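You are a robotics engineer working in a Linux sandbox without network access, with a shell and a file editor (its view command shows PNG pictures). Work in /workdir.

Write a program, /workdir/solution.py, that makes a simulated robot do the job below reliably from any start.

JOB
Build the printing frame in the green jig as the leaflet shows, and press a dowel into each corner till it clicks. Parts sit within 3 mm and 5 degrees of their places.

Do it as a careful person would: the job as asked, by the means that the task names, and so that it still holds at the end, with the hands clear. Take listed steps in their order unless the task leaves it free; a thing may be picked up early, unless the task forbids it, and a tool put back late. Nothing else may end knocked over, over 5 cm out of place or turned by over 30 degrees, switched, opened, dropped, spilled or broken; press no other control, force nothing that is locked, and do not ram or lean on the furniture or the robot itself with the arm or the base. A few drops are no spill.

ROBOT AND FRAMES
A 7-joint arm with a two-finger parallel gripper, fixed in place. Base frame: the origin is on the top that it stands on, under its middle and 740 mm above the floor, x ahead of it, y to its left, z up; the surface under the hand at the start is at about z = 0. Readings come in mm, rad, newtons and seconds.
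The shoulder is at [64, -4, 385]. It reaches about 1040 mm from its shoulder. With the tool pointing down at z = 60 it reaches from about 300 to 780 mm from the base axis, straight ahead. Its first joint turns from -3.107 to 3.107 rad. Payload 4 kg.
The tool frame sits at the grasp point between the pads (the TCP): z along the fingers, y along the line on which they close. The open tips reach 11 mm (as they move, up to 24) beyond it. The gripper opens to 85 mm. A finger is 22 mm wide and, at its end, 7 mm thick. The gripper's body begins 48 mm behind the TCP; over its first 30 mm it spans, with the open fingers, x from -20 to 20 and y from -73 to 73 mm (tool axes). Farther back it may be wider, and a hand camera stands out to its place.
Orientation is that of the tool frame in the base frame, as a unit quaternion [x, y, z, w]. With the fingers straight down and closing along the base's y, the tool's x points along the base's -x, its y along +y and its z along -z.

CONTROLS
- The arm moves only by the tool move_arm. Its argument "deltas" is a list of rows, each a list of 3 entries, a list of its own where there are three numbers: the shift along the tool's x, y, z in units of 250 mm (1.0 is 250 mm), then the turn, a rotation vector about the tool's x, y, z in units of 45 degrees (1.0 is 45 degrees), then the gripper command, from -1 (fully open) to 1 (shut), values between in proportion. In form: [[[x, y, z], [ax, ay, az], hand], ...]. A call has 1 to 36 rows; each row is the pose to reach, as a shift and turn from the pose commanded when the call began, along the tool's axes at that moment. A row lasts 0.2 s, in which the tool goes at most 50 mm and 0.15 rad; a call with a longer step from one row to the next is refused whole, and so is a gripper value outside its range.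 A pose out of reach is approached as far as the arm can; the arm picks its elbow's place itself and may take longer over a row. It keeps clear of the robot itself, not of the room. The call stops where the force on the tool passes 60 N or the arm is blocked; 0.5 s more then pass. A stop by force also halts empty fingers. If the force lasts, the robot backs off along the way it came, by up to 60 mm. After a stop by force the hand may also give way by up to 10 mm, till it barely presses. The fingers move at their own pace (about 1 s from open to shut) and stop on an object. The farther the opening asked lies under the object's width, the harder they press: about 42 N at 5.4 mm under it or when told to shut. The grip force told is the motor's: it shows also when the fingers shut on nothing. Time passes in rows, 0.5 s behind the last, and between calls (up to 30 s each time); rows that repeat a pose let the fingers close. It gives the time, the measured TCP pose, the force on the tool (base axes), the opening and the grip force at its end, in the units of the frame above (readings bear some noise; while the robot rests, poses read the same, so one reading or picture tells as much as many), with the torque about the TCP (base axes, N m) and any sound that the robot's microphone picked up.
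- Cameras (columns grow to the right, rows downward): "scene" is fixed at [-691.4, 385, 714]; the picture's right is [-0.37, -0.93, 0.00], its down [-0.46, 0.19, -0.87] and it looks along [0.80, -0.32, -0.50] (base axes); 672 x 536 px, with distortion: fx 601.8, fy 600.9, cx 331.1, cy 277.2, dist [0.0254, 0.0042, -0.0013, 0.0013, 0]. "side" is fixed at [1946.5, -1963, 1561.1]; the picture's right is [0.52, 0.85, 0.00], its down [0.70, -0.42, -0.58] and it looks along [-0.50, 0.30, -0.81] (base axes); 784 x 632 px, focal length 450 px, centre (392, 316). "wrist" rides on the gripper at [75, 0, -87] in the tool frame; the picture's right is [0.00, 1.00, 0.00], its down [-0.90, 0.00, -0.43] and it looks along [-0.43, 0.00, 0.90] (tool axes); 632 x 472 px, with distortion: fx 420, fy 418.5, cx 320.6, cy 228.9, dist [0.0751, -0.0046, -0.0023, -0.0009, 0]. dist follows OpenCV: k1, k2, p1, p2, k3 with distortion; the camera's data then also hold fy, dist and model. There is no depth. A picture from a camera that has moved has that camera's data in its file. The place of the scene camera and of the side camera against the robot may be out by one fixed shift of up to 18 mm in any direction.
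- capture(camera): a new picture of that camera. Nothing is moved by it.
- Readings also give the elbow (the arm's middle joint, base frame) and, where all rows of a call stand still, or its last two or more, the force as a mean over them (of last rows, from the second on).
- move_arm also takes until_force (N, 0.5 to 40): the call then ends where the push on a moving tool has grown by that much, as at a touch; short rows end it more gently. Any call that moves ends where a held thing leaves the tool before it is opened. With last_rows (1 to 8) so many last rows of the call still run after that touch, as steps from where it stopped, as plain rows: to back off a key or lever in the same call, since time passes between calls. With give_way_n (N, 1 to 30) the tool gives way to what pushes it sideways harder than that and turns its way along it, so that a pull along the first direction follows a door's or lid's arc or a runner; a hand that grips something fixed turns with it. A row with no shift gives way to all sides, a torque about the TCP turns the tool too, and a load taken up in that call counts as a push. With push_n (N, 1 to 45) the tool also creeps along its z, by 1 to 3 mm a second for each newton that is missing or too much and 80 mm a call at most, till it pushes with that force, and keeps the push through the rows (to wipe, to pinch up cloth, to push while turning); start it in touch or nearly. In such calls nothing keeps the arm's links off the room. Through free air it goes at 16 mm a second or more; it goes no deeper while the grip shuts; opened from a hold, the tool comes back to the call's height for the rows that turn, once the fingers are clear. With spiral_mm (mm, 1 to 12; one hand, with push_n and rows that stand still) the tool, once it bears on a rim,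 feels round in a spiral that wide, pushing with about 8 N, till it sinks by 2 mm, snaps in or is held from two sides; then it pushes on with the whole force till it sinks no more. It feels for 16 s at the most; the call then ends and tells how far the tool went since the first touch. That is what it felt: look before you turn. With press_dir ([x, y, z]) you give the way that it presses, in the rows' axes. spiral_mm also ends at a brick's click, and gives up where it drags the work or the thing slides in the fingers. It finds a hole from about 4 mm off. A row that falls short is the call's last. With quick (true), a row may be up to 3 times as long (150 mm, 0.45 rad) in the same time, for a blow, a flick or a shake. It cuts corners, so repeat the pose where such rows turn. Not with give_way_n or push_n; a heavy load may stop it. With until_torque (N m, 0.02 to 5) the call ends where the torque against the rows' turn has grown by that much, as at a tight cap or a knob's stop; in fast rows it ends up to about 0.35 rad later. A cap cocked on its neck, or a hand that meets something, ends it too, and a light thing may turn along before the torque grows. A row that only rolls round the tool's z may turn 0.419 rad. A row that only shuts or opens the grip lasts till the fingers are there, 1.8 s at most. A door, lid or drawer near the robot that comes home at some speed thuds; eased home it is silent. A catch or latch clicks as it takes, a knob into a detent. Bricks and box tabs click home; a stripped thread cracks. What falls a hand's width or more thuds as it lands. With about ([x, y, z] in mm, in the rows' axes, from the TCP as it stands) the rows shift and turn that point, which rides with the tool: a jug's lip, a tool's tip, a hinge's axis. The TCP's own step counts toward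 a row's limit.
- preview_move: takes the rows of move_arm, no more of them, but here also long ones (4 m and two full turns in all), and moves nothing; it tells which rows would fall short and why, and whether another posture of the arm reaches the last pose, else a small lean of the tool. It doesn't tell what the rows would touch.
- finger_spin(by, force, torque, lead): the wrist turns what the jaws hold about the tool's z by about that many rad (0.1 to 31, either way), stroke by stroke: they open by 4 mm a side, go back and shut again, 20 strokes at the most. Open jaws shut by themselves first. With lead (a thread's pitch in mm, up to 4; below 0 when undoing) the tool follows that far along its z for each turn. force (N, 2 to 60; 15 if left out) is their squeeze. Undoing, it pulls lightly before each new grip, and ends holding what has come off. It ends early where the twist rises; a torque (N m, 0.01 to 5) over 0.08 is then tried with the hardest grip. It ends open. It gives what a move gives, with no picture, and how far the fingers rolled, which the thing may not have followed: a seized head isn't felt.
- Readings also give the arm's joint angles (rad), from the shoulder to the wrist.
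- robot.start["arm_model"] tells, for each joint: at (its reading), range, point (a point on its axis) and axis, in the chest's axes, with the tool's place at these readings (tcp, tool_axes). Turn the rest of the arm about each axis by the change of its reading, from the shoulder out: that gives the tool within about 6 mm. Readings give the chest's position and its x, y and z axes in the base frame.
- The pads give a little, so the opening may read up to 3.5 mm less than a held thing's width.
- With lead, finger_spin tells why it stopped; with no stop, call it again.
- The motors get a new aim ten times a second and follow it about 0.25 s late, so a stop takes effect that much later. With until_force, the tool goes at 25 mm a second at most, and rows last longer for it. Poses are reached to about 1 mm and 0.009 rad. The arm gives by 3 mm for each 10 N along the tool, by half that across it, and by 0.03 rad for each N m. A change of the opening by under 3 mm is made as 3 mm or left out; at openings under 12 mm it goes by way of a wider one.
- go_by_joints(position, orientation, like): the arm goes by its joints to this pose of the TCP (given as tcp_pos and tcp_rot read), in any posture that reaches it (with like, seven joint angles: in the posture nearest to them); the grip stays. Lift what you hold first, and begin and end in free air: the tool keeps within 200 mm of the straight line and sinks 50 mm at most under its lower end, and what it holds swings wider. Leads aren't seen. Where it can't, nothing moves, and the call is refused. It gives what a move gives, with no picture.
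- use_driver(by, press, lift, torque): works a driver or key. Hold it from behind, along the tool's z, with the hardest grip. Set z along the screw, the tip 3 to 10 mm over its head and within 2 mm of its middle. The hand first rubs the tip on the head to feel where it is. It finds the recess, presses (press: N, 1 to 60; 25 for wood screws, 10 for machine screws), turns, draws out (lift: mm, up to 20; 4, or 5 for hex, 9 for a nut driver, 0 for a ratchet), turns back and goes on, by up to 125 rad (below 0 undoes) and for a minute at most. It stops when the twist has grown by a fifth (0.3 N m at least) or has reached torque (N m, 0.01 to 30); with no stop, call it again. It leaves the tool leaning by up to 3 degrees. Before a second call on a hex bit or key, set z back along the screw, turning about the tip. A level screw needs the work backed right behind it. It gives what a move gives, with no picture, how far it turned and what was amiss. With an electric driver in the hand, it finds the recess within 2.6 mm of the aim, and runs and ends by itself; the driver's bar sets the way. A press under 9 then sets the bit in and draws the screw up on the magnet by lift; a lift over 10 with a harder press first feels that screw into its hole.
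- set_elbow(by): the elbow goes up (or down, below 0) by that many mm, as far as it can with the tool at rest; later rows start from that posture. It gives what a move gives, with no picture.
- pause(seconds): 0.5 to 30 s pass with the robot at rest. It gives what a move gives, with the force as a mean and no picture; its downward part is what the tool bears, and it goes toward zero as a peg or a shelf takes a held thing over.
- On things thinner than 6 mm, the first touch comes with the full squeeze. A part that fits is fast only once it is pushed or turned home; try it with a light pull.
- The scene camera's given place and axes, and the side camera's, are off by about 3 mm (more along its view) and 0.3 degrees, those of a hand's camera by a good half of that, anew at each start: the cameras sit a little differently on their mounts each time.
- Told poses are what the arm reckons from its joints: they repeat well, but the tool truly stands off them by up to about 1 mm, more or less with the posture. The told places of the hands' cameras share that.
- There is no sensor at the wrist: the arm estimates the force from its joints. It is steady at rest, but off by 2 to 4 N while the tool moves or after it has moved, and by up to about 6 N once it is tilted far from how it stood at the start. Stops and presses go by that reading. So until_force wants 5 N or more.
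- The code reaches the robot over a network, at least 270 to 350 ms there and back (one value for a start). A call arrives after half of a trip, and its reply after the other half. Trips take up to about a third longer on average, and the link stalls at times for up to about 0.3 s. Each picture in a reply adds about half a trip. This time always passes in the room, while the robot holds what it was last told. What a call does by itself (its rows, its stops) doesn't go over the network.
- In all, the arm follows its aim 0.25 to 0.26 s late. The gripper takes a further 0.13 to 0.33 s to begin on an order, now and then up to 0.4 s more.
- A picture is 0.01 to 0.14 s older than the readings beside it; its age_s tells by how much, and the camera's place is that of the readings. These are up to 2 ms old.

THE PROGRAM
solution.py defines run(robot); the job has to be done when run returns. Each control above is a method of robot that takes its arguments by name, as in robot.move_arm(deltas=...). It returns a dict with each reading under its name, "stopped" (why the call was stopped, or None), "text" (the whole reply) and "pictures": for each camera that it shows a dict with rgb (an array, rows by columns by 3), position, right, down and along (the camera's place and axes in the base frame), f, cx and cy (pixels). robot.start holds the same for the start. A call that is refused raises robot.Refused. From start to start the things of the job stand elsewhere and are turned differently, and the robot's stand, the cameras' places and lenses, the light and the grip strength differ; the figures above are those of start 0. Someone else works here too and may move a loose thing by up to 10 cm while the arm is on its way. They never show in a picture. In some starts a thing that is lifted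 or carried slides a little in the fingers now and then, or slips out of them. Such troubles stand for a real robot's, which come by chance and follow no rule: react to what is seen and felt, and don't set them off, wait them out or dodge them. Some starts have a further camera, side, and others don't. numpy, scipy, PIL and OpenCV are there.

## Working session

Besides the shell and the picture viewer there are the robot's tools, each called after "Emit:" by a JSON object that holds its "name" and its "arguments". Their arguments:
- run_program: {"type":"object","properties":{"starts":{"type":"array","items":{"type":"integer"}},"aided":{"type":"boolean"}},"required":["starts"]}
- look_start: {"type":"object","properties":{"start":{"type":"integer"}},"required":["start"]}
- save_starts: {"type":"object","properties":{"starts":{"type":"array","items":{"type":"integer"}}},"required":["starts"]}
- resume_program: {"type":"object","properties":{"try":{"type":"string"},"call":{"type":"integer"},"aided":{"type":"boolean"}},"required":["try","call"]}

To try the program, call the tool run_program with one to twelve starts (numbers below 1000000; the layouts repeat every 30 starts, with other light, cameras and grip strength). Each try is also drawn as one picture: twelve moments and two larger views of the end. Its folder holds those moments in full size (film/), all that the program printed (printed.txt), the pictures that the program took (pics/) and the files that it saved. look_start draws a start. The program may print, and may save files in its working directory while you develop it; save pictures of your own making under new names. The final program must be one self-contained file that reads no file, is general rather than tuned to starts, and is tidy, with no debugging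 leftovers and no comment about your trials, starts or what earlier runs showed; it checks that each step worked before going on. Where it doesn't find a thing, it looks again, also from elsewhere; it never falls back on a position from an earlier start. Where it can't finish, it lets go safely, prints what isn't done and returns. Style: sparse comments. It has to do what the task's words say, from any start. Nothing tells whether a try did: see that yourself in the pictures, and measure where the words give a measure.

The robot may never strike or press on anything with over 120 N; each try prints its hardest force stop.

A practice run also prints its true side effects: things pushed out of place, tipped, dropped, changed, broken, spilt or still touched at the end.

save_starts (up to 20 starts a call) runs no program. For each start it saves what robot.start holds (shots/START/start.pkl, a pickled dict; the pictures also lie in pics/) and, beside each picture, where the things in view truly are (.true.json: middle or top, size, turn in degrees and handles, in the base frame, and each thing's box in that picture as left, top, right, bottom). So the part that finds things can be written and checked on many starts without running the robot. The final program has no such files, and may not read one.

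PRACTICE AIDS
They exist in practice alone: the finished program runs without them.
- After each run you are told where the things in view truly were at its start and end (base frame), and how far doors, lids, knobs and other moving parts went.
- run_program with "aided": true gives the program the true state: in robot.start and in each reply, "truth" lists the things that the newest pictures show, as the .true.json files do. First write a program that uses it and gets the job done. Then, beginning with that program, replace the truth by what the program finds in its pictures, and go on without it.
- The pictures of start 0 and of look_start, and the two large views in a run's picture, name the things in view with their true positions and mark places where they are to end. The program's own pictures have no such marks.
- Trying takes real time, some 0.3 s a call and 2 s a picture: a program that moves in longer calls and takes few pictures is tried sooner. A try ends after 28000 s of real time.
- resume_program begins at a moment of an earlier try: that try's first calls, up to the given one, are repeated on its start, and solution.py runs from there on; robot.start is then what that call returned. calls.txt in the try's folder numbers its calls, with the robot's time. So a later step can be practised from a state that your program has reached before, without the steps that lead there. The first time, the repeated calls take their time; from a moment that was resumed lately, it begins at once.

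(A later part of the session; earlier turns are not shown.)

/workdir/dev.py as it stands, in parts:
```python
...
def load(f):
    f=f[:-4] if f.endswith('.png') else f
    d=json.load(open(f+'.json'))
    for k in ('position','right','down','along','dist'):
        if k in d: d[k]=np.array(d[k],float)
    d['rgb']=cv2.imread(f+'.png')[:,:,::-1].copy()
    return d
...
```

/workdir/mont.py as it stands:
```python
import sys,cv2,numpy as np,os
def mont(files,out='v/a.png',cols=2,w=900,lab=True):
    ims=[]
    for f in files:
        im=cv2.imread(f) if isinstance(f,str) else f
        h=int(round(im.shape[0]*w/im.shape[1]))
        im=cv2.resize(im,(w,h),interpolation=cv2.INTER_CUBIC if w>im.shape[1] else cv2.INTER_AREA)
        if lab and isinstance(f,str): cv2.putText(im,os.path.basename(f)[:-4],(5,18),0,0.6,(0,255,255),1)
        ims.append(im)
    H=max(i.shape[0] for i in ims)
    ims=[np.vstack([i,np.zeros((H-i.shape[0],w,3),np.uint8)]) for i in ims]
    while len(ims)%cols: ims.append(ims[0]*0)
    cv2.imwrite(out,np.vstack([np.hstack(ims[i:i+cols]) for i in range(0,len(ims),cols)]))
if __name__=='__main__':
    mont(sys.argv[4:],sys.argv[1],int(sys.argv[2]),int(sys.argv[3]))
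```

```bash
cd /workdir; cat src/25_plan.py src/30_arm.py src/40_view.py; cat lib.py dev.py solution.py
```

```text
# ---------------------------------------------------------------- collisions and routes

PLATE = block((-90, 123), (-128, 221), (73, 103))
COLUMN = Box(shift(60, 0, 250), (0, 0, 150), 50)
STAND = [PLATE, block((-70, 130), (-95, 95), (0, 75)), Box(shift(-59, 169, 500), (0, 0, 400), 29),
         Box(shift(-57, 169, 105), (40, 40, 8), 6), block((-90, 30), (115, 215), (790, 910))]
TRANSIT_FLOOR = 78.0


def tip_reach(opening):
    return np.interp(opening, [0, 14, 20, 30, 40, 60, 85], [24.2, 24.5, 24.4, 23.7, 22.4, 18.9, 11.0])


def rod(a, b, radius, step):
    t = span(0, 1, step / max(norm(np.subtract(b, a)), 1e-6))[:, None]
    return np.c_[(1 - t) * a + t * np.array(b, float), np.full(len(t), radius)]


def hand_spheres(opening, fine=False):
    """Rows of x, y, z, radius in the tool frame; with fine, the fingers are traced closely."""
    y, tip = opening / 2, tip_reach(opening)
    if fine:
        pad = grid(span(-11, 11, 3.7), [y, y + 7.3], tip - np.array([0, 3, 6, 10, 14, 19, 25, 31]))
        back = grid([-8, 0, 8], [y + 13.5], tip - np.array([8, 14, 22, 30]))
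        finger = [np.c_[np.r_[pad, back], np.zeros(len(pad) + len(back))]]
    else:
        finger = [rod((0, y + 4, tip - 8), (0, y + 6, tip - 30), 14, 12)]
    finger += [rod((x, y + 7, tip - 46), (x, 14, -70), 9, 12) for x in (-11, 11)]
    finger += [rod((0, y + 24, tip - 48), (0, 57, -72 - opening / 6), 12, 12)]
    finger += [rod((60, 12, -150), (60, 32, -150), 22, 20), rod((-42, 9, -98), (-42, 9, -108), 22, 20)]
    finger = np.concatenate(finger)
    body = [rod((0, 0, -105), (0, 0, -250), 41, 25), rod((0, -25, -72), (0, 25, -72), 24, 25),
            rod((82, -6, -99), (82, 6, -99), 20, 20)]
    return np.concatenate([finger, finger * [1, -1, 1, 1]] + body)


def placed(spheres, T):
    return np.c_[apply(T, spheres[:, :3]), spheres[:, 3]]


def clearance(spheres, boxes, floor=0.0):
    """Least distance from each set of spheres to the boxes and the floor."""
    points, radii = spheres[..., :3], spheres[..., 3]
    distance = points[..., 2] - floor
    low, high = points.reshape(-1, 3).min(0), points.reshape(-1, 3).max(0)
    for box in boxes:
        if box_distance(box.T[:3, 3], (low + high) / 2, (high - low) / 2) < norm(box.half) + box.radius + 90:
            distance = np.minimum(distance, box.distance(points))
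    return (distance - radii).min(-1)


class Planner:
    """Finds postures and joint routes that keep the arm, the hand and its load clear."""

    def __init__(self, kinematics):
        self.kin = kinematics
        self.room = []
        self.random = np.random.default_rng(0)

    def arm_gap(self, points):
        def link(a, b, steps, radii):
            t = np.array(steps)[:, None]
            centres = (1 - t) * points[:, None, a] + t * points[:, None, b]
            return np.concatenate([centres, np.tile(np.array(radii)[:, None], (len(points), 1, 1))], -1)
        upper = link(1, 3, np.linspace(0.2, 1, 9), [52] * 7 + [60, 66])
        fore = link(3, 5, np.linspace(0.15, 1, 8), [58, 50, 46, 44, 44, 46, 52, 58])
        return np.minimum(clearance(upper, STAND + self.room, TRANSIT_FLOOR),
                          clearance(fore, STAND + self.room + [COLUMN], TRANSIT_FLOOR))

    def gap(self, q, load, floor=TRANSIT_FLOOR):
        T, points, _ = self.kin.forward(q)
        spheres = np.tile(load, (len(T), 1, 1))
        spheres[..., :3] = load[:, :3] @ T[:, :3, :3].transpose(0, 2, 1) + T[:, None, :3, 3]
        return np.minimum(self.arm_gap(points), clearance(spheres, STAND + self.room + [COLUMN], floor))

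    def follow(self, poses, q=None):
        """Postures at the first pose that can trace all the poses, with their costs, best first."""
        first = self.kin.postures(poses[0]) if q is None else np.atleast_2d(q)
        q, cost, alive = first, np.zeros(len(first)), np.arange(len(first))
        for T in poses:
            if not len(alive):
                break
            before = q
            q, there = self.kin.settle(q, T)
            slack, gap = self.kin.slack(q), self.arm_gap(self.kin.forward(q)[1])
            good = there & (slack > 0.05) & (gap > 14) & (q[:, 3] > 0.3) & (np.abs(q - before).max(1) < 0.7)
            strain = (0.5 * np.abs(q[:, 2]) + 6 * np.maximum(0, 0.3 - slack) + np.maximum(0, 50 - gap) / 15
                      + 6 * np.maximum(0, 0.4 - np.abs(q[:, 5])) + 4 * np.maximum(0, 0.7 - q[:, 3]))
            q, alive, cost = q[good], alive[good], np.maximum(cost, strain)[good]
        order = np.argsort(cost)
        return first[alive][order], cost[order]

    def passable(self, a, b, load, margin):
        n = int(np.abs(b - a).sum() / 0.035) + 2
        t = np.linspace(0, 1, n)[:, None]
        q = a + t * (b - a)
        if n > 16 and self.gap(q[4:-4:6], load).min() < min(margin):
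            return False
        sweep = np.abs(b - a).sum()
        need = np.minimum(margin[1], np.minimum(margin[0] + 40 * sweep * t[:, 0], margin[2] + 40 * sweep * (1 - t[:, 0])))
        return bool((self.gap(q, load) >= need).all())

    def route(self, start, goal, load, margin=22.0):
        """Joint waypoints from start to goal, or None."""
        def free(a, b):
            ends = np.minimum(self.gap(np.array([a, b]), load) - 1, margin)
            return self.passable(a, b, load, (ends[0], margin, ends[1]))

        if free(start, goal):
            return [goal]
        nodes, parents, sides = [start, goal], [None, None], [0, 1]
        low, high = np.minimum(start, goal), np.maximum(start, goal)
        for k in range(500):
            spread = np.array([0.3, 0.3, 0.5, 0.3, 0.3, 0.3, 0.3]) * min(0.4 + k / 40, 3)
            t = self.random.choice([0, 1, self.random.random(), self.random.random()])
            q = start + t * (goal - start) + self.random.normal(size=7) * spread
            if k % 3 == 2:
                q = self.random.uniform(low - spread, high + spread)
            q[1] -= self.random.uniform(0, 0.5)
            q = np.clip(q, self.kin.low + 0.15, self.kin.high - 0.15)
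            if self.gap(q, load)[0] < margin + 5:
                continue
            links = []
            for side in (0, 1):
                near = sorted((i for i in range(len(nodes)) if sides[i] == side), key=lambda i: norm(nodes[i] - q))
                links.append(next((i for i in near[:2] if free(nodes[i], q)), None))
            if None not in links:
                halves = [[], []]
                for half, i in zip(halves, links):
                    while i is not None:
                        half.append(nodes[i])
                        i = parents[i]
                return self.tighten(halves[0][::-1] + [q] + halves[1], free)[1:]
            for side, i in enumerate(links):
                if i is not None:
                    nodes.append(q), parents.append(i), sides.append(side)
        return None

    @staticmethod
    def tighten(path, free):
        for _ in range(3):
            i = 1
            while i < len(path) - 1:
                before, after = path[i - 1], path[i + 1]
                if free(before, after):
                    del path[i]
                    continue
                for joints in ([0, 1, 2, 3, 4, 5, 6], [4, 5, 6], [0, 2]):
                    q = path[i].copy()
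                    q[joints] += 0.4 * ((before + after) / 2 - q)[joints]
                    if free(before, q) and free(q, after):
                        path[i] = q
                i += 1
        return path


# ---------------------------------------------------------------- arm

class Arm:
    """Absolute moves on top of the robot's relative ones."""

    def __init__(self, robot):
        self.robot = robot
        self.kin = Kinematics(robot.start)
        self.planner = Planner(self.kin)
        self.sounds = ""
        self.note(robot.start)
        self.aim = self.T.copy()
        self.opening = min(self.width, 85.0)
        self.load = np.zeros((0, 4))

    def note(self, reply):
        self.reply = reply
        self.T = pose(reply["tcp_pos"], Rotation.from_quat(reply["tcp_rot"]).as_matrix())
        self.q = np.array(reply["joint angles"], float)
        self.width, self.force = reply["width"], np.array(reply["wrist_force"], float)
        self.stopped = reply["stopped"]
        self.sounds += " ".join(line for line in reply["text"].splitlines() if "click" in line)

    def spheres(self):
        return np.r_[hand_spheres(self.width), self.load]

    def rows(self, poses, **options):
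        steps = [inv(self.aim) @ T for T in poses]
        hand = float(np.clip(1 - self.opening / 42.5, -1, 1))
        deltas = [[(D[:3, 3] / 250).tolist(), (rotvec(D) / (np.pi / 4)).tolist(), hand] for D in steps]
        self.note(self.robot.move_arm(deltas=deltas, **options))
        self.aim = poses[-1].copy()
        if self.stopped and "measured one" in self.stopped:
            self.aim = self.T.copy()
        elif self.stopped or "push_n" in options:
            self.aim[:3, 3] = self.T[:3, 3]
        return not self.stopped

    def line(self, goal, step=30.0, dwell=0, **options):
        """Straight move; False where it was stopped."""
        poses = between(self.aim, goal, step) + [goal] * dwell
        return all(self.rows(poses[i:i + 36], **options) for i in range(0, len(poses), 36))

    def grip(self, opening):
        self.opening = opening
        self.rows([self.aim])

    def go(self, goal, q):
        """Goes by a planned joint route to the posture q at the goal; False where there is no way."""
        route = self.planner.route(self.q, q, self.spheres())
        if route is None:
            return False
        for k, corner in enumerate(route):
            start = self.q
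            parts = int(np.ceil(np.abs(corner - start).max() / 1.0 + 1e-6))
            for i in range(1, parts + 1):
                like = start + (corner - start) * i / parts
                T = goal if (k, i) == (len(route) - 1, parts) else self.kin.forward(like)[0][0]
                try:
                    self.note(self.robot.go_by_joints(
                        position=T[:3, 3].tolist(), like=like.tolist(),
                        orientation=Rotation.from_matrix(T[:3, :3]).as_quat().tolist()))
                except self.robot.Refused as why:
                    log("refused", why, like)
                    return False
                self.aim = self.T.copy() if self.stopped else T.copy()
                if self.stopped or np.abs(self.q - like).max() > 0.3:
                    log("joint move off", self.stopped, self.q, like)
                    return False
        return True


def between(A, B, step):
    D = inv(A) @ B
    n = int(max(1, np.ceil(norm(D[:3, 3]) / step), np.ceil(norm(rotvec(D)) / min(0.12, step / 150))))
    return [blend(A, B, i / n) for i in range(1, n + 1)]


# ---------------------------------------------------------------- pictures

FINGER_ZONE = [block((-11.5, 11.5), (0, 8), (-39, 0.3)), block((-9, 9), (0, 14.5), (-50, -6)),
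               block((-21, 21), (-2, 36), (-62, -37))]


class Camera:
    """What holds for all wrist pictures: the mount's error and the colour of the table."""

    def __init__(self):
        self.error = np.eye(4)
        self.greys = []

    def grey(self):
        return np.median(self.greys, 0) if self.greys else np.zeros(2)


class View:
    """A wrist picture with its camera model."""

    def __init__(self, picture, camera, tool, opening):
        self.camera, self.tool, self.opening = camera, tool, opening
        self.told = pose(picture["position"], Rotation.from_matrix(
            np.array([picture["right"], picture["down"], picture["along"]], float).T).as_matrix())
        self.focal = np.array([picture["f"], picture.get("fy", picture["f"])], float)
        self.centre = np.array([picture["cx"], picture["cy"]], float)
        self.dist = np.array(picture.get("dist", np.zeros(5)), float)
        self.size = np.array(picture["rgb"].shape[1::-1])
        self.rgb = cv2.GaussianBlur(np.asarray(picture["rgb"], np.float32), (0, 0), 0.7)
        self.free = self.beside_fingers()
        self.loaded = []

    @property
    def T(self):
        return self.told @ self.camera.error

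    @property
    def eye(self):
        return self.T[:3, 3]

    def pixels(self, c):
        depth = np.maximum(c[..., 2], 1.0)
        x, y = np.clip(c[..., 0] / depth, -2, 2), np.clip(c[..., 1] / depth, -2, 2)
        k1, k2, p1, p2, k3 = self.dist
        r = np.minimum(x * x + y * y, 2.0)
        gain = 1 + r * (k1 + r * (k2 + r * k3))
        return np.stack([x * gain + 2 * p1 * x * y + p2 * (r + 2 * x * x),
                         y * gain + p1 * (r + 2 * y * y) + 2 * p2 * x * y], -1) * self.focal + self.centre

    def project(self, points):
        return self.pixels(apply(inv(self.T), points))

    def rays(self, uv):
        K = np.array([[self.focal[0], 0, self.centre[0]], [0, self.focal[1], self.centre[1]], [0, 0, 1]])
        xy = cv2.undistortPoints(np.array(uv, float).reshape(-1, 1, 2), K, self.dist).reshape(-1, 2)
        return unit(np.c_[xy, np.ones(len(xy))] @ self.T[:3, :3].T)

    def on_level(self, uv, z):
        rays = self.rays(uv)
        return self.eye + rays * ((z - self.eye[2]) / np.minimum(rays[:, 2], -0.05))[:, None]

    def beside_fingers(self):
        mask = np.ones(self.size[::-1], np.float32)
        for side in (1, -1):
            for box in FINGER_ZONE:
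                corners = apply(box.T, grid(*[(-h, h) for h in box.half]))
                corners = (corners + [0, self.opening / 2, tip_reach(self.opening)]) * [1, side, 1]
                uv = self.project(apply(self.tool, corners))
                cv2.fillConvexPoly(mask, cv2.convexHull(np.round(uv).astype(np.int32)), 0)
        return cv2.erode(mask, np.ones((5, 5), np.uint8))

    def sample(self, image, uv):
        """Values of an image at pixel places of any shape; zero outside."""
        at = uv.reshape(-1, 2).astype(np.float32)
        n = len(at)
        at = np.r_[at, np.zeros((-n % 256 or 256, 2), np.float32)].reshape(-1, 256, 2)
        values = cv2.remap(image, at, None, cv2.INTER_LINEAR)
        return values.reshape(-1, *image.shape[2:])[:n].reshape(uv.shape[:-1] + image.shape[2:])

    def sees(self, points, boxes=()):
        seen = self.sample(self.free, self.project(points)) > 0.99
        for box in list(boxes) + self.loaded:
            seen &= ~box.hides(self.eye, points)
        return seen

import glob,time
for _f in sorted(glob.glob('/workdir/src/*.py')):
    exec(compile(open(_f).read(),_f,'exec'))
np.set_printoptions(precision=2,suppress=True,linewidth=200)
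def log(*a): print(*a,flush=True)
import json,cv2,numpy as np,pickle
def load(f):
    f=f[:-4] if f.endswith('.png') else f
    d=json.load(open(f+'.json'))
    for k in ('position','right','down','along','dist'):
        if k in d: d[k]=np.array(d[k],float)
    d['rgb']=cv2.imread(f+'.png')[:,:,::-1].copy()
    return d
def K(d): return np.array([[d['f'],0,d['cx']],[0,d.get('fy',d['f']),d['cy']],[0,0,1]])
def Rm(d): return np.array([d['right'],d['down'],d['along']])
def proj(d,P):
    P=np.asarray(P,float).reshape(-1,3); c=(P-d['position'])@Rm(d).T
    return cv2.projectPoints(c,np.zeros(3),np.zeros(3),K(d),d.get('dist',np.zeros(5)))[0].reshape(-1,2)
def ray(d,uv):
    n=cv2.undistortPoints(np.array(uv,float).reshape(-1,1,2),K(d),d.get('dist',np.zeros(5))).reshape(-1,2)
    return np.c_[n,np.ones(len(n))]@Rm(d)
def onz(d,uv,z):
    r=ray(d,uv); return d['position']+r*((z-d['position'][2])/r[:,2])[:,None]
def tri(obs):
    A=np.zeros((3,3));b=np.zeros(3)
    for d,uv in obs:
        r=ray(d,uv)[0]; r/=np.linalg.norm(r); M=np.eye(3)-np.outer(r,r); A+=M; b+=M@d['position']
    p=np.linalg.solve(A,b); return p,[np.round(proj(d,p)[0]-uv,1) for d,uv in obs]
def ortho(d,c,yaw,half,z,s):
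    u=np.array([np.cos(yaw),np.sin(yaw),0]);v=np.array([-np.sin(yaw),np.cos(yaw),0])
    X,Y=np.meshgrid(np.arange(-half[0],half[0],1/s),-np.arange(-half[1],half[1],1/s))
    P=np.array([c[0],c[1],z])+X[...,None]*u+Y[...,None]*v
    q=proj(d,P).reshape(X.shape+(2,)).astype(np.float32)
    return cv2.remap(d['rgb'],q[...,0],q[...,1],cv2.INTER_CUBIC)
import glob,os
def run_views(R,cam,L):
    MOUNT=L['pose']((75,0,-87),np.array([[0,1,0],[-.9027,0,-.4303],[-.4303,0,.9027]]).T)
    V=[]
    for f in sorted(glob.glob(R+'/pics/*wrist.png')):
        d=load(f); C=L['pose'](d['position'],Rm(d).T)
        v=L['View'](d,cam,C@np.linalg.inv(MOUNT),85); v.file=f; V.append(v)
    return V
def truths(R,s):
    th=json.load(open('/workdir/truth.json'))[str(s)]
    if os.path.exists(R+'/truth.json'):
        for t in json.load(open(R+'/truth.json')):
            if not any(t['name']==u['name'] and t['centre']==u['centre'] for u in th): th.append(t)
    return th
exec(open('/workdir/lib.py').read())
import json
CAM=pose((75,0,-87),np.array([[0,1,0],[-.9027,0,-.4303],[-.4303,0,.9027]]).T)
def view(target,dist,yaw,lean=0):
    R=flat(0,0,0,yaw)@DOWNWARD@turn(y=np.arcsin(.4303)+lean)
    C=R@CAM
    p=np.array(target)-dist*C[:3,2]-C[:3,3]
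    return pose(p,R[:3,:3])
def run(robot):
    a=Arm(robot); pl=a.planner
    truth=list(robot.start['truth'])
    def shot(tag):
        r=robot.capture(camera='wrist'); print('SHOT',tag,a.T[:3,3],a.q,flush=True)
        for t in r['truth']:
            if t not in truth: truth.append(t)
        json.dump(truth,open(f'truth.json','w'))
    def goto(Ts):
        C=[]
        for pen,T in Ts:
            Q,c=pl.follow([T])
            for q,cc in zip(Q,c):
                if pl.gap(q,a.spheres())[0]>22: C.append((pen+cc+0.5*np.abs(q-a.q).max()+0.1*np.abs(q-a.q).sum(),T,q))
        C.sort(key=lambda c:c[0])
        for c,T,q in C[:4]:
            if a.go(T,q): return True
        print('NO WAY',len(C)); return False
    a.line(raised(a.aim,400-a.aim[2,3]))
    pl.room=[Box(flat(60,0,0,az)@shift(500),(200,400,262)) for az in np.arange(0,360,30)*DEG]+[Box(flat(60,0,0,az)@shift(900),(200,600,2000)) for az in np.arange(0,360,30)*DEG]
    for i,az in enumerate(np.array([-35,5,45,85,130])*DEG):
        tgt=(60+470*np.cos(az),470*np.sin(az),0)
        if goto([(abs(d)+3*abs(l-.07),view(tgt,620,az+d,l)) for d in (0,-.8,.8,-1.57,1.57) for l in (0.07,-.15,.3)]): shot(f's{i}')
    S=[t['centre'] for t in truth if t['name']=='beech dowel']; c=np.mean(S,0)
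    for k,(dy) in enumerate((-70,70)):
        if goto([(0,view(c+(0,dy,0),420,y)) for y in np.arange(0,360,30)*DEG]): shot(f'd{k}')
```

```bash
cd /workdir; ls runs/009_start0 runs/009_start0/pics; python3 mont.py v/a.png 3 632 runs/009_start0/pics/*wrist.png; cat runs/009_start0/truth.json | head -c 3000
```

```text
runs/009_start0:
calls.txt
film
film.png
pics
printed.txt
solution.py
truth.json

runs/009_start0/pics:
000_scene.json
000_scene.png
000_side.json
000_side.png
000_wrist.json
000_wrist.png
005_wrist.json
005_wrist.png
009_wrist.json
009_wrist.png
012_wrist.json
012_wrist.png
014_wrist.json
014_wrist.png
018_wrist.json
018_wrist.png
022_wrist.json
022_wrist.png
025_wrist.json
025_wrist.png
[{"name": "frame jig", "centre": [258.0, 201.0, 16.0], "size": [350.0, 250.0, 31.0], "yaw": -88.0, "tilt": 0, "foot_top_z": [0.0, 31.0]}, {"name": "long frame bar", "centre": [-39.0, 315.0, 18.0], "size": [300.0, 28.0, 24.0], "yaw": 91.0, "tilt": 0, "foot_top_z": [6.0, 30.0]}, {"name": "short frame bar", "centre": [596.0, 247.0, 18.0], "size": [200.0, 28.0, 24.0], "yaw": 95.0, "tilt": 0, "foot_top_z": [6.0, 30.0]}, {"name": "long frame bar", "centre": [27.0, 316.0, 18.0], "size": [300.0, 28.0, 24.0], "yaw": 91.0, "tilt": 0, "foot_top_z": [6.0, 30.0]}, {"name": "short frame bar", "centre": [658.0, 253.0, 18.0], "size": [200.0, 28.0, 24.0], "yaw": 95.0, "tilt": 0, "foot_top_z": [6.0, 30.0]}, {"name": "beech dowel", "centre": [513.0, 187.0, 11.0], "size": [10.0, 10.0, 34.0], "yaw": 178.0, "tilt": 90, "foot_top_z": [5.0, 17.0]}, {"name": "beech dowel", "centre": [540.0, 345.0, 11.0], "size": [10.0, 10.0, 34.0], "yaw": 34.0, "tilt": 90, "foot_top_z": [5.0, 17.0]}, {"name": "beech dowel", "centre": [559.0, 133.0, 11.0], "size": [10.0, 10.0, 34.0], "yaw": 63.0, "tilt": 90, "foot_top_z":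 [5.0, 17.0]}, {"name": "beech dowel", "centre": [557.0, 174.0, 11.0], "size": [10.0, 10.0, 34.0], "yaw": 1.0, "tilt": 90, "foot_top_z": [5.0, 17.0]}, {"name": "frame leaflet", "centre": [331.0, 508.0, 133.0], "size": [420.0, 193.0, 265.0], "yaw": -2.0, "tilt": 0, "foot_top_z": [0.0, 265.0]}, {"name": "dowel board", "centre": [595.0, 247.0, 9.0], "size": [180.0, 230.0, 18.0], "yaw": 5.0, "tilt": 0, "foot_top_z": [0.0, 18.0]}]
```

View /workdir/v/a.png

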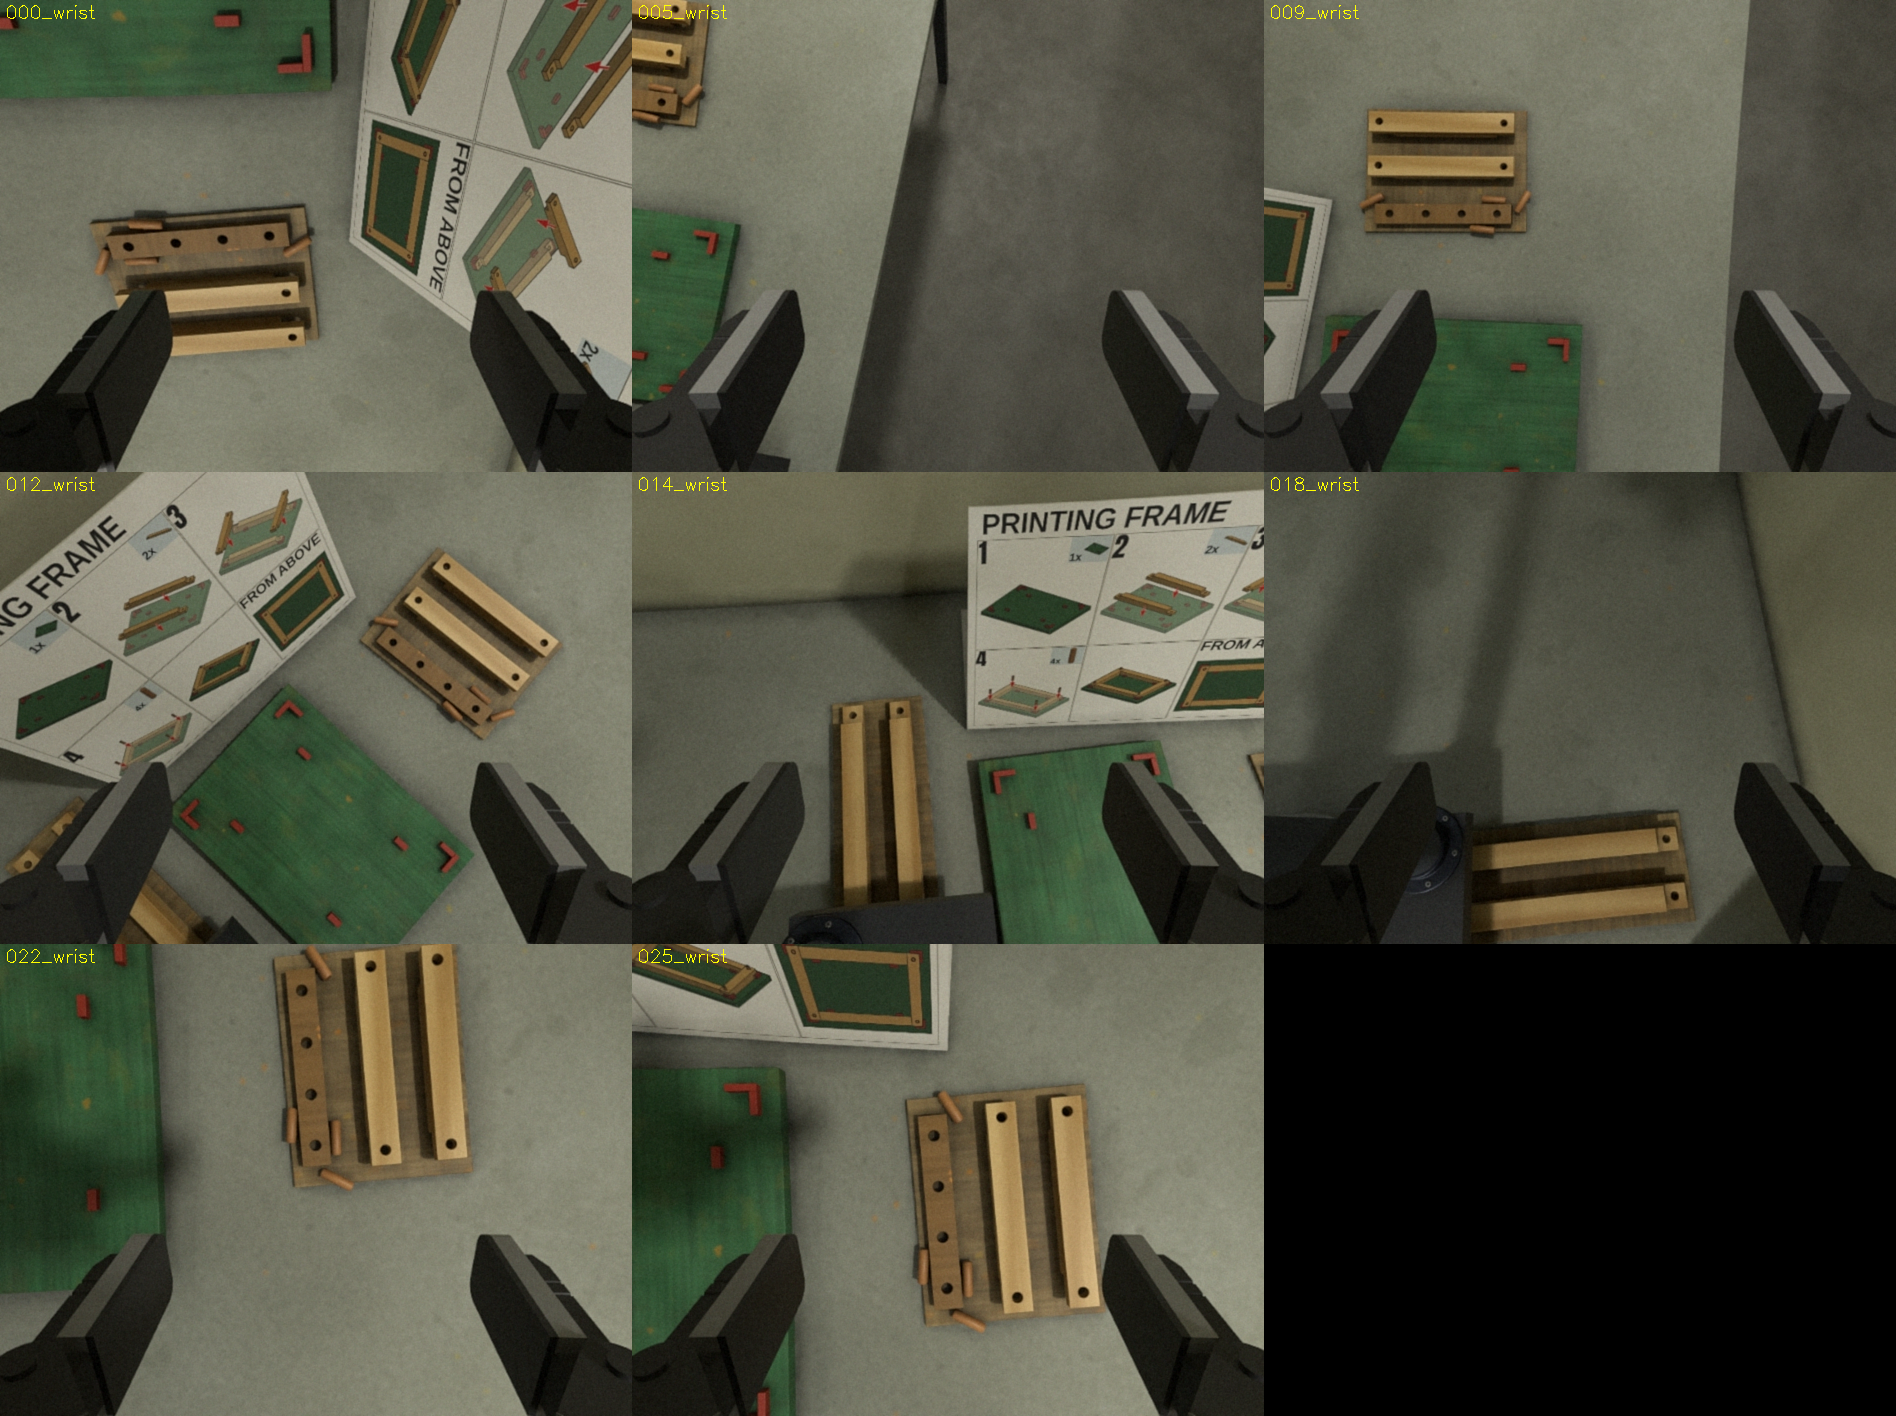

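View /workdir/start0/pics/000_scene.png

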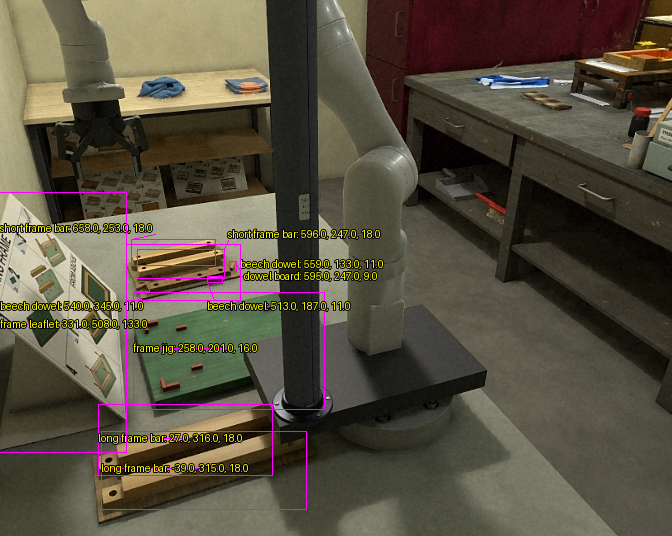

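```bash
cd /workdir; cat > lay.py <<'E'
import json,cv2,numpy as np
T=json.load(open('truth.json'))
ims=[]
for s in range(30):
    im=np.full((400,380,3),255,np.uint8)
    def P(p): return (int((p[0]+250)*0.33),int((800-p[1])*0.33))
    def rect(c,sz,yaw,col,th=1):
        a=np.radians(yaw);u=np.array([np.cos(a),np.sin(a)]);v=np.array([-u[1],u[0]])
        pts=np.array([P(np.array(c[:2])+i*u*sz[0]/2+j*v*sz[1]/2) for i,j in((1,1),(1,-1),(-1,-1),(-1,1))])
        cv2.polylines(im,[pts],True,col,th,cv2.LINE_AA)
    rect((17,46),(210,344),0,(0,0,0)); cv2.circle(im,P((-59,169)),9,(0,0,0),-1); cv2.circle(im,P((60,0)),int(243*.33),(200,200,200)); cv2.circle(im,P((60,0)),int(730*.33),(200,200,200))
    for t in T[str(s)]:
        n=t['name'];col={'frame jig':(0,150,0),'beech dowel':(0,0,255),'frame leaflet':(200,100,0)}.get(n,(0,120,200))
        if n=='beech dowel': rect(t['centre'],(10,34 if t['tilt']>40 else 10),t['yaw'],col,2)
        else: rect(t['centre'],t['size'],t['yaw'],col)
    cv2.putText(im,str(s),(5,20),0,.7,(0,0,0),2); ims.append(im)
cv2.imwrite('v/a.png',np.vstack([np.hstack(ims[i:i+5]) for i in range(0,15,5)]))
cv2.imwrite('v/b.png',np.vstack([np.hstack(ims[i:i+5]) for i in range(15,30,5)]))
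E
python3 lay.py; cat exp_common.py
```

```text
exec(open('/workdir/src/00_head.py').read()); exec(open('/workdir/src/20_kin.py').read())
import time
np.set_printoptions(precision=2,suppress=True,linewidth=200)
class A:
    def __init__(s,robot):
        s.r=robot; s.k=Kinematics(robot.start); s.note(robot.start); s.cmd=s.T.copy(); s.g=-1
    def note(s,r):
        s.last=r; s.T=pose(r['tcp_pos'],Rotation.from_quat(r['tcp_rot']).as_matrix()); s.q=np.array(r['joint angles'])
    def rep(s,tag,T):
        r=s.last
        print(tag,'t',r['clock'],T[:3,3],'err',s.T[:3,3]-T[:3,3],np.degrees(rotvec(s.T@inv(T))),'F',r['wrist_force'],'M',r['moment'],'w',r['width'],r['grasp_force'],(r['stopped'] or '')[:200],{k:v for k,v in r.items() if k not in ('stopped','text','clock','tcp_pos','tcp_rot','wrist_force','moment','width','grasp_force','joint angles','elbow','chest position','chest axes','truth','pictures',"joints allow a turn about the tool's z of")})
    def rows(s,Ts):
        out=[]
        for T in Ts:
            D=inv(s.cmd)@T; out.append([list(D[:3,3]/250),list(rotvec(D)/(np.pi/4)),s.g])
        return out
    def go(s,T,step=40,hold=0,**kw):
        D=inv(s.cmd)@T
        n=int(max(1,np.ceil(norm(D[:3,3])/step),np.ceil(norm(rotvec(D))/0.13)))
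        s.path([blend(s.cmd,T,i/n) for i in range(1,n+1)]+[T]*hold,**kw)
    def path(s,Ts,**kw):
        T=Ts[-1]
        s.note(s.r.move_arm(deltas=s.rows(Ts),**kw)); s.rep('go',T)
        s.cmd=T.copy() if not (s.last['stopped'] or 'push_n' in kw) else pose(s.T[:3,3],T[:3,:3])
    def joint(s,T):
        Q=s.k.postures(T); c=np.abs(Q-s.q).sum(1)*0.3+np.abs(Q[:,2])+3*np.maximum(0,.4-s.k.slack(Q))+3*np.maximum(0,.4-abs(Q[:,5])); q=Q[c.argmin()]
        t=time.time();c0=s.last['clock'];q0=s.q
        s.note(s.r.go_by_joints(position=list(T[:3,3]),orientation=list(Rotation.from_matrix(T[:3,:3]).as_quat()),like=list(q)))
        s.rep('joint',T); print('   q',q,'dq',s.q-q,'maxstep %.2f'%abs(q-q0).max(),'dt %.1f'%(s.last['clock']-c0)); s.cmd=T.copy()
    def shot(s,c='wrist'):
        r=s.r.capture(camera=c); return r
    def grip(s,w):
        s.g=float(np.clip(1-2*w/85.,-1,1)); s.go(s.cmd)
    def truth(s,name):
        for t in s.shot('scene')['truth']:
            if name in t['name']: print('    ',t['name'],t['centre'],t['yaw'],t['tilt'])
```

View /workdir/v/a.png

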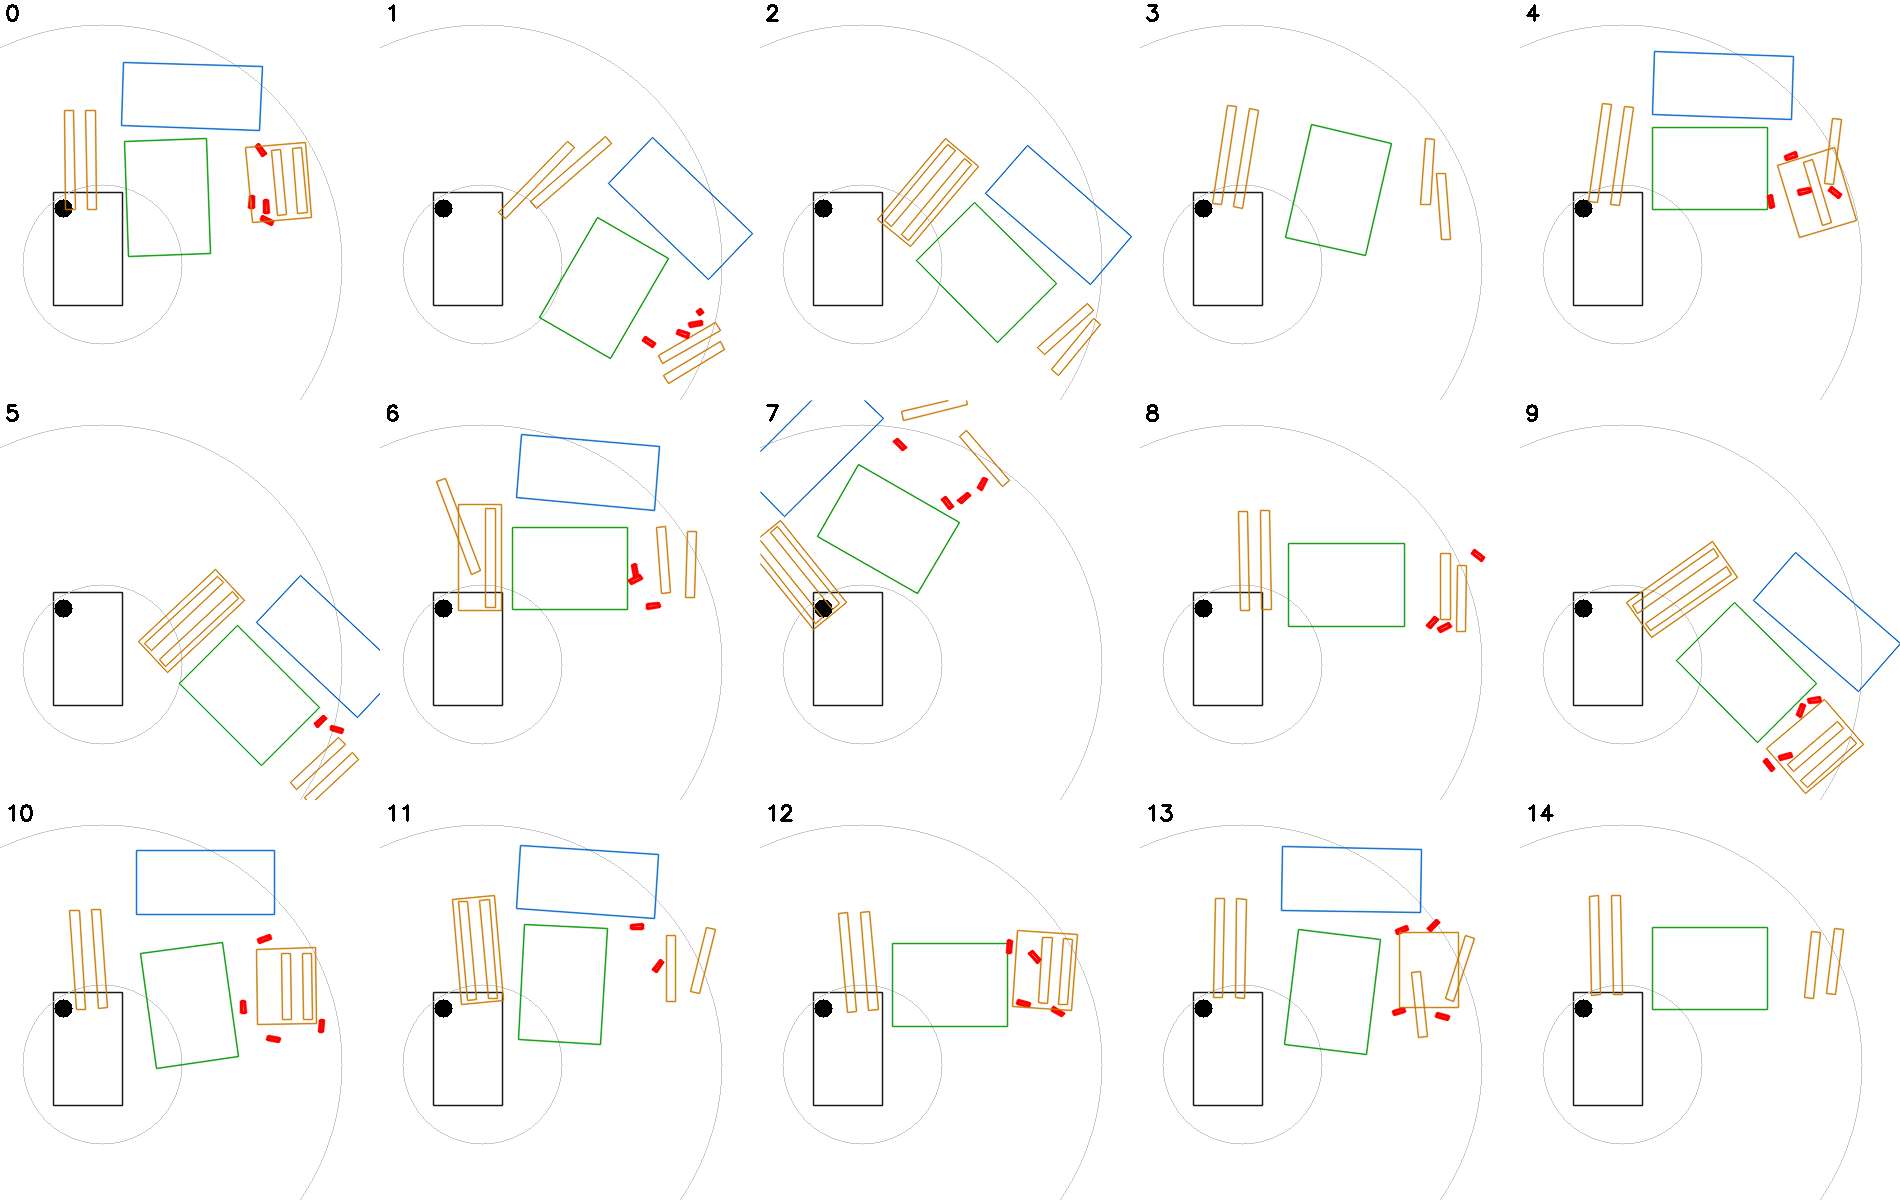

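View /workdir/v/b.png

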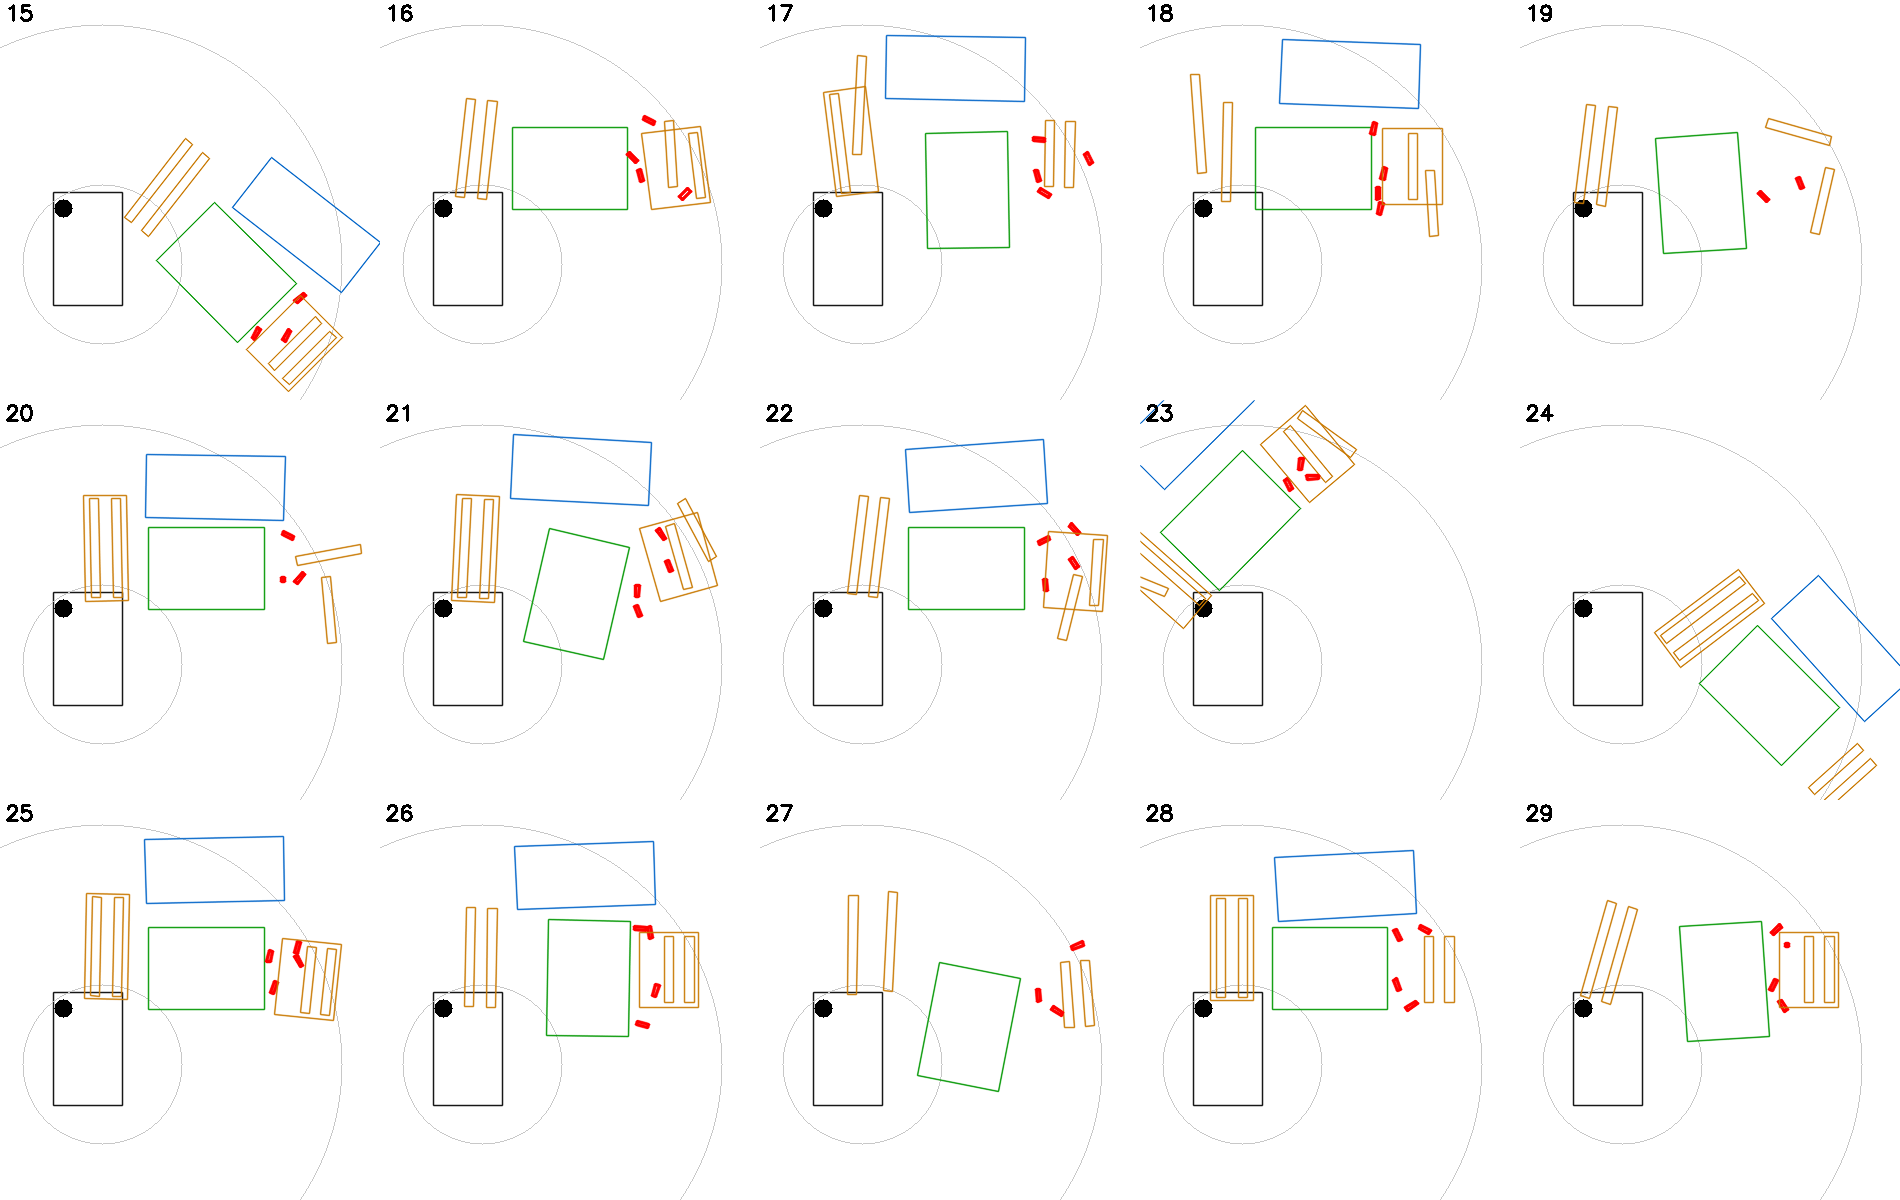

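```bash
cd /workdir; ls runs/006_start28/pics/*wrist.png runs/004_start0/pics/*wrist.png runs/005_start16/pics/*wrist.png | xargs -n1 basename | tr '\n' ' '; python3 mont.py v/a.png 3 632 $(ls runs/006_start28/pics/*wrist.png | head -9)
```

```text
000_wrist.png 003_wrist.png 006_wrist.png 008_wrist.png 011_wrist.png 013_wrist.png 016_wrist.png 018_wrist.png 020_wrist.png 000_wrist.png 005_wrist.png 007_wrist.png 010_wrist.png 012_wrist.png 014_wrist.png 021_wrist.png 027_wrist.png 033_wrist.png 039_wrist.png 045_wrist.png 051_wrist.png 057_wrist.png 000_wrist.png 004_wrist.png 007_wrist.png 010_wrist.png 012_wrist.png 016_wrist.png 021_wrist.png 025_wrist.png 029_wrist.png 031_wrist.png 034_wrist.png 037_wrist.png 042_wrist.png 046_wrist.png 050_wrist.png 052_wrist.png 054_wrist.png 057_wrist.png 062_wrist.png 065_wrist.png 069_wrist.png 071_wrist.png 074_wrist.png 076_wrist.png 081_wrist.png 
```

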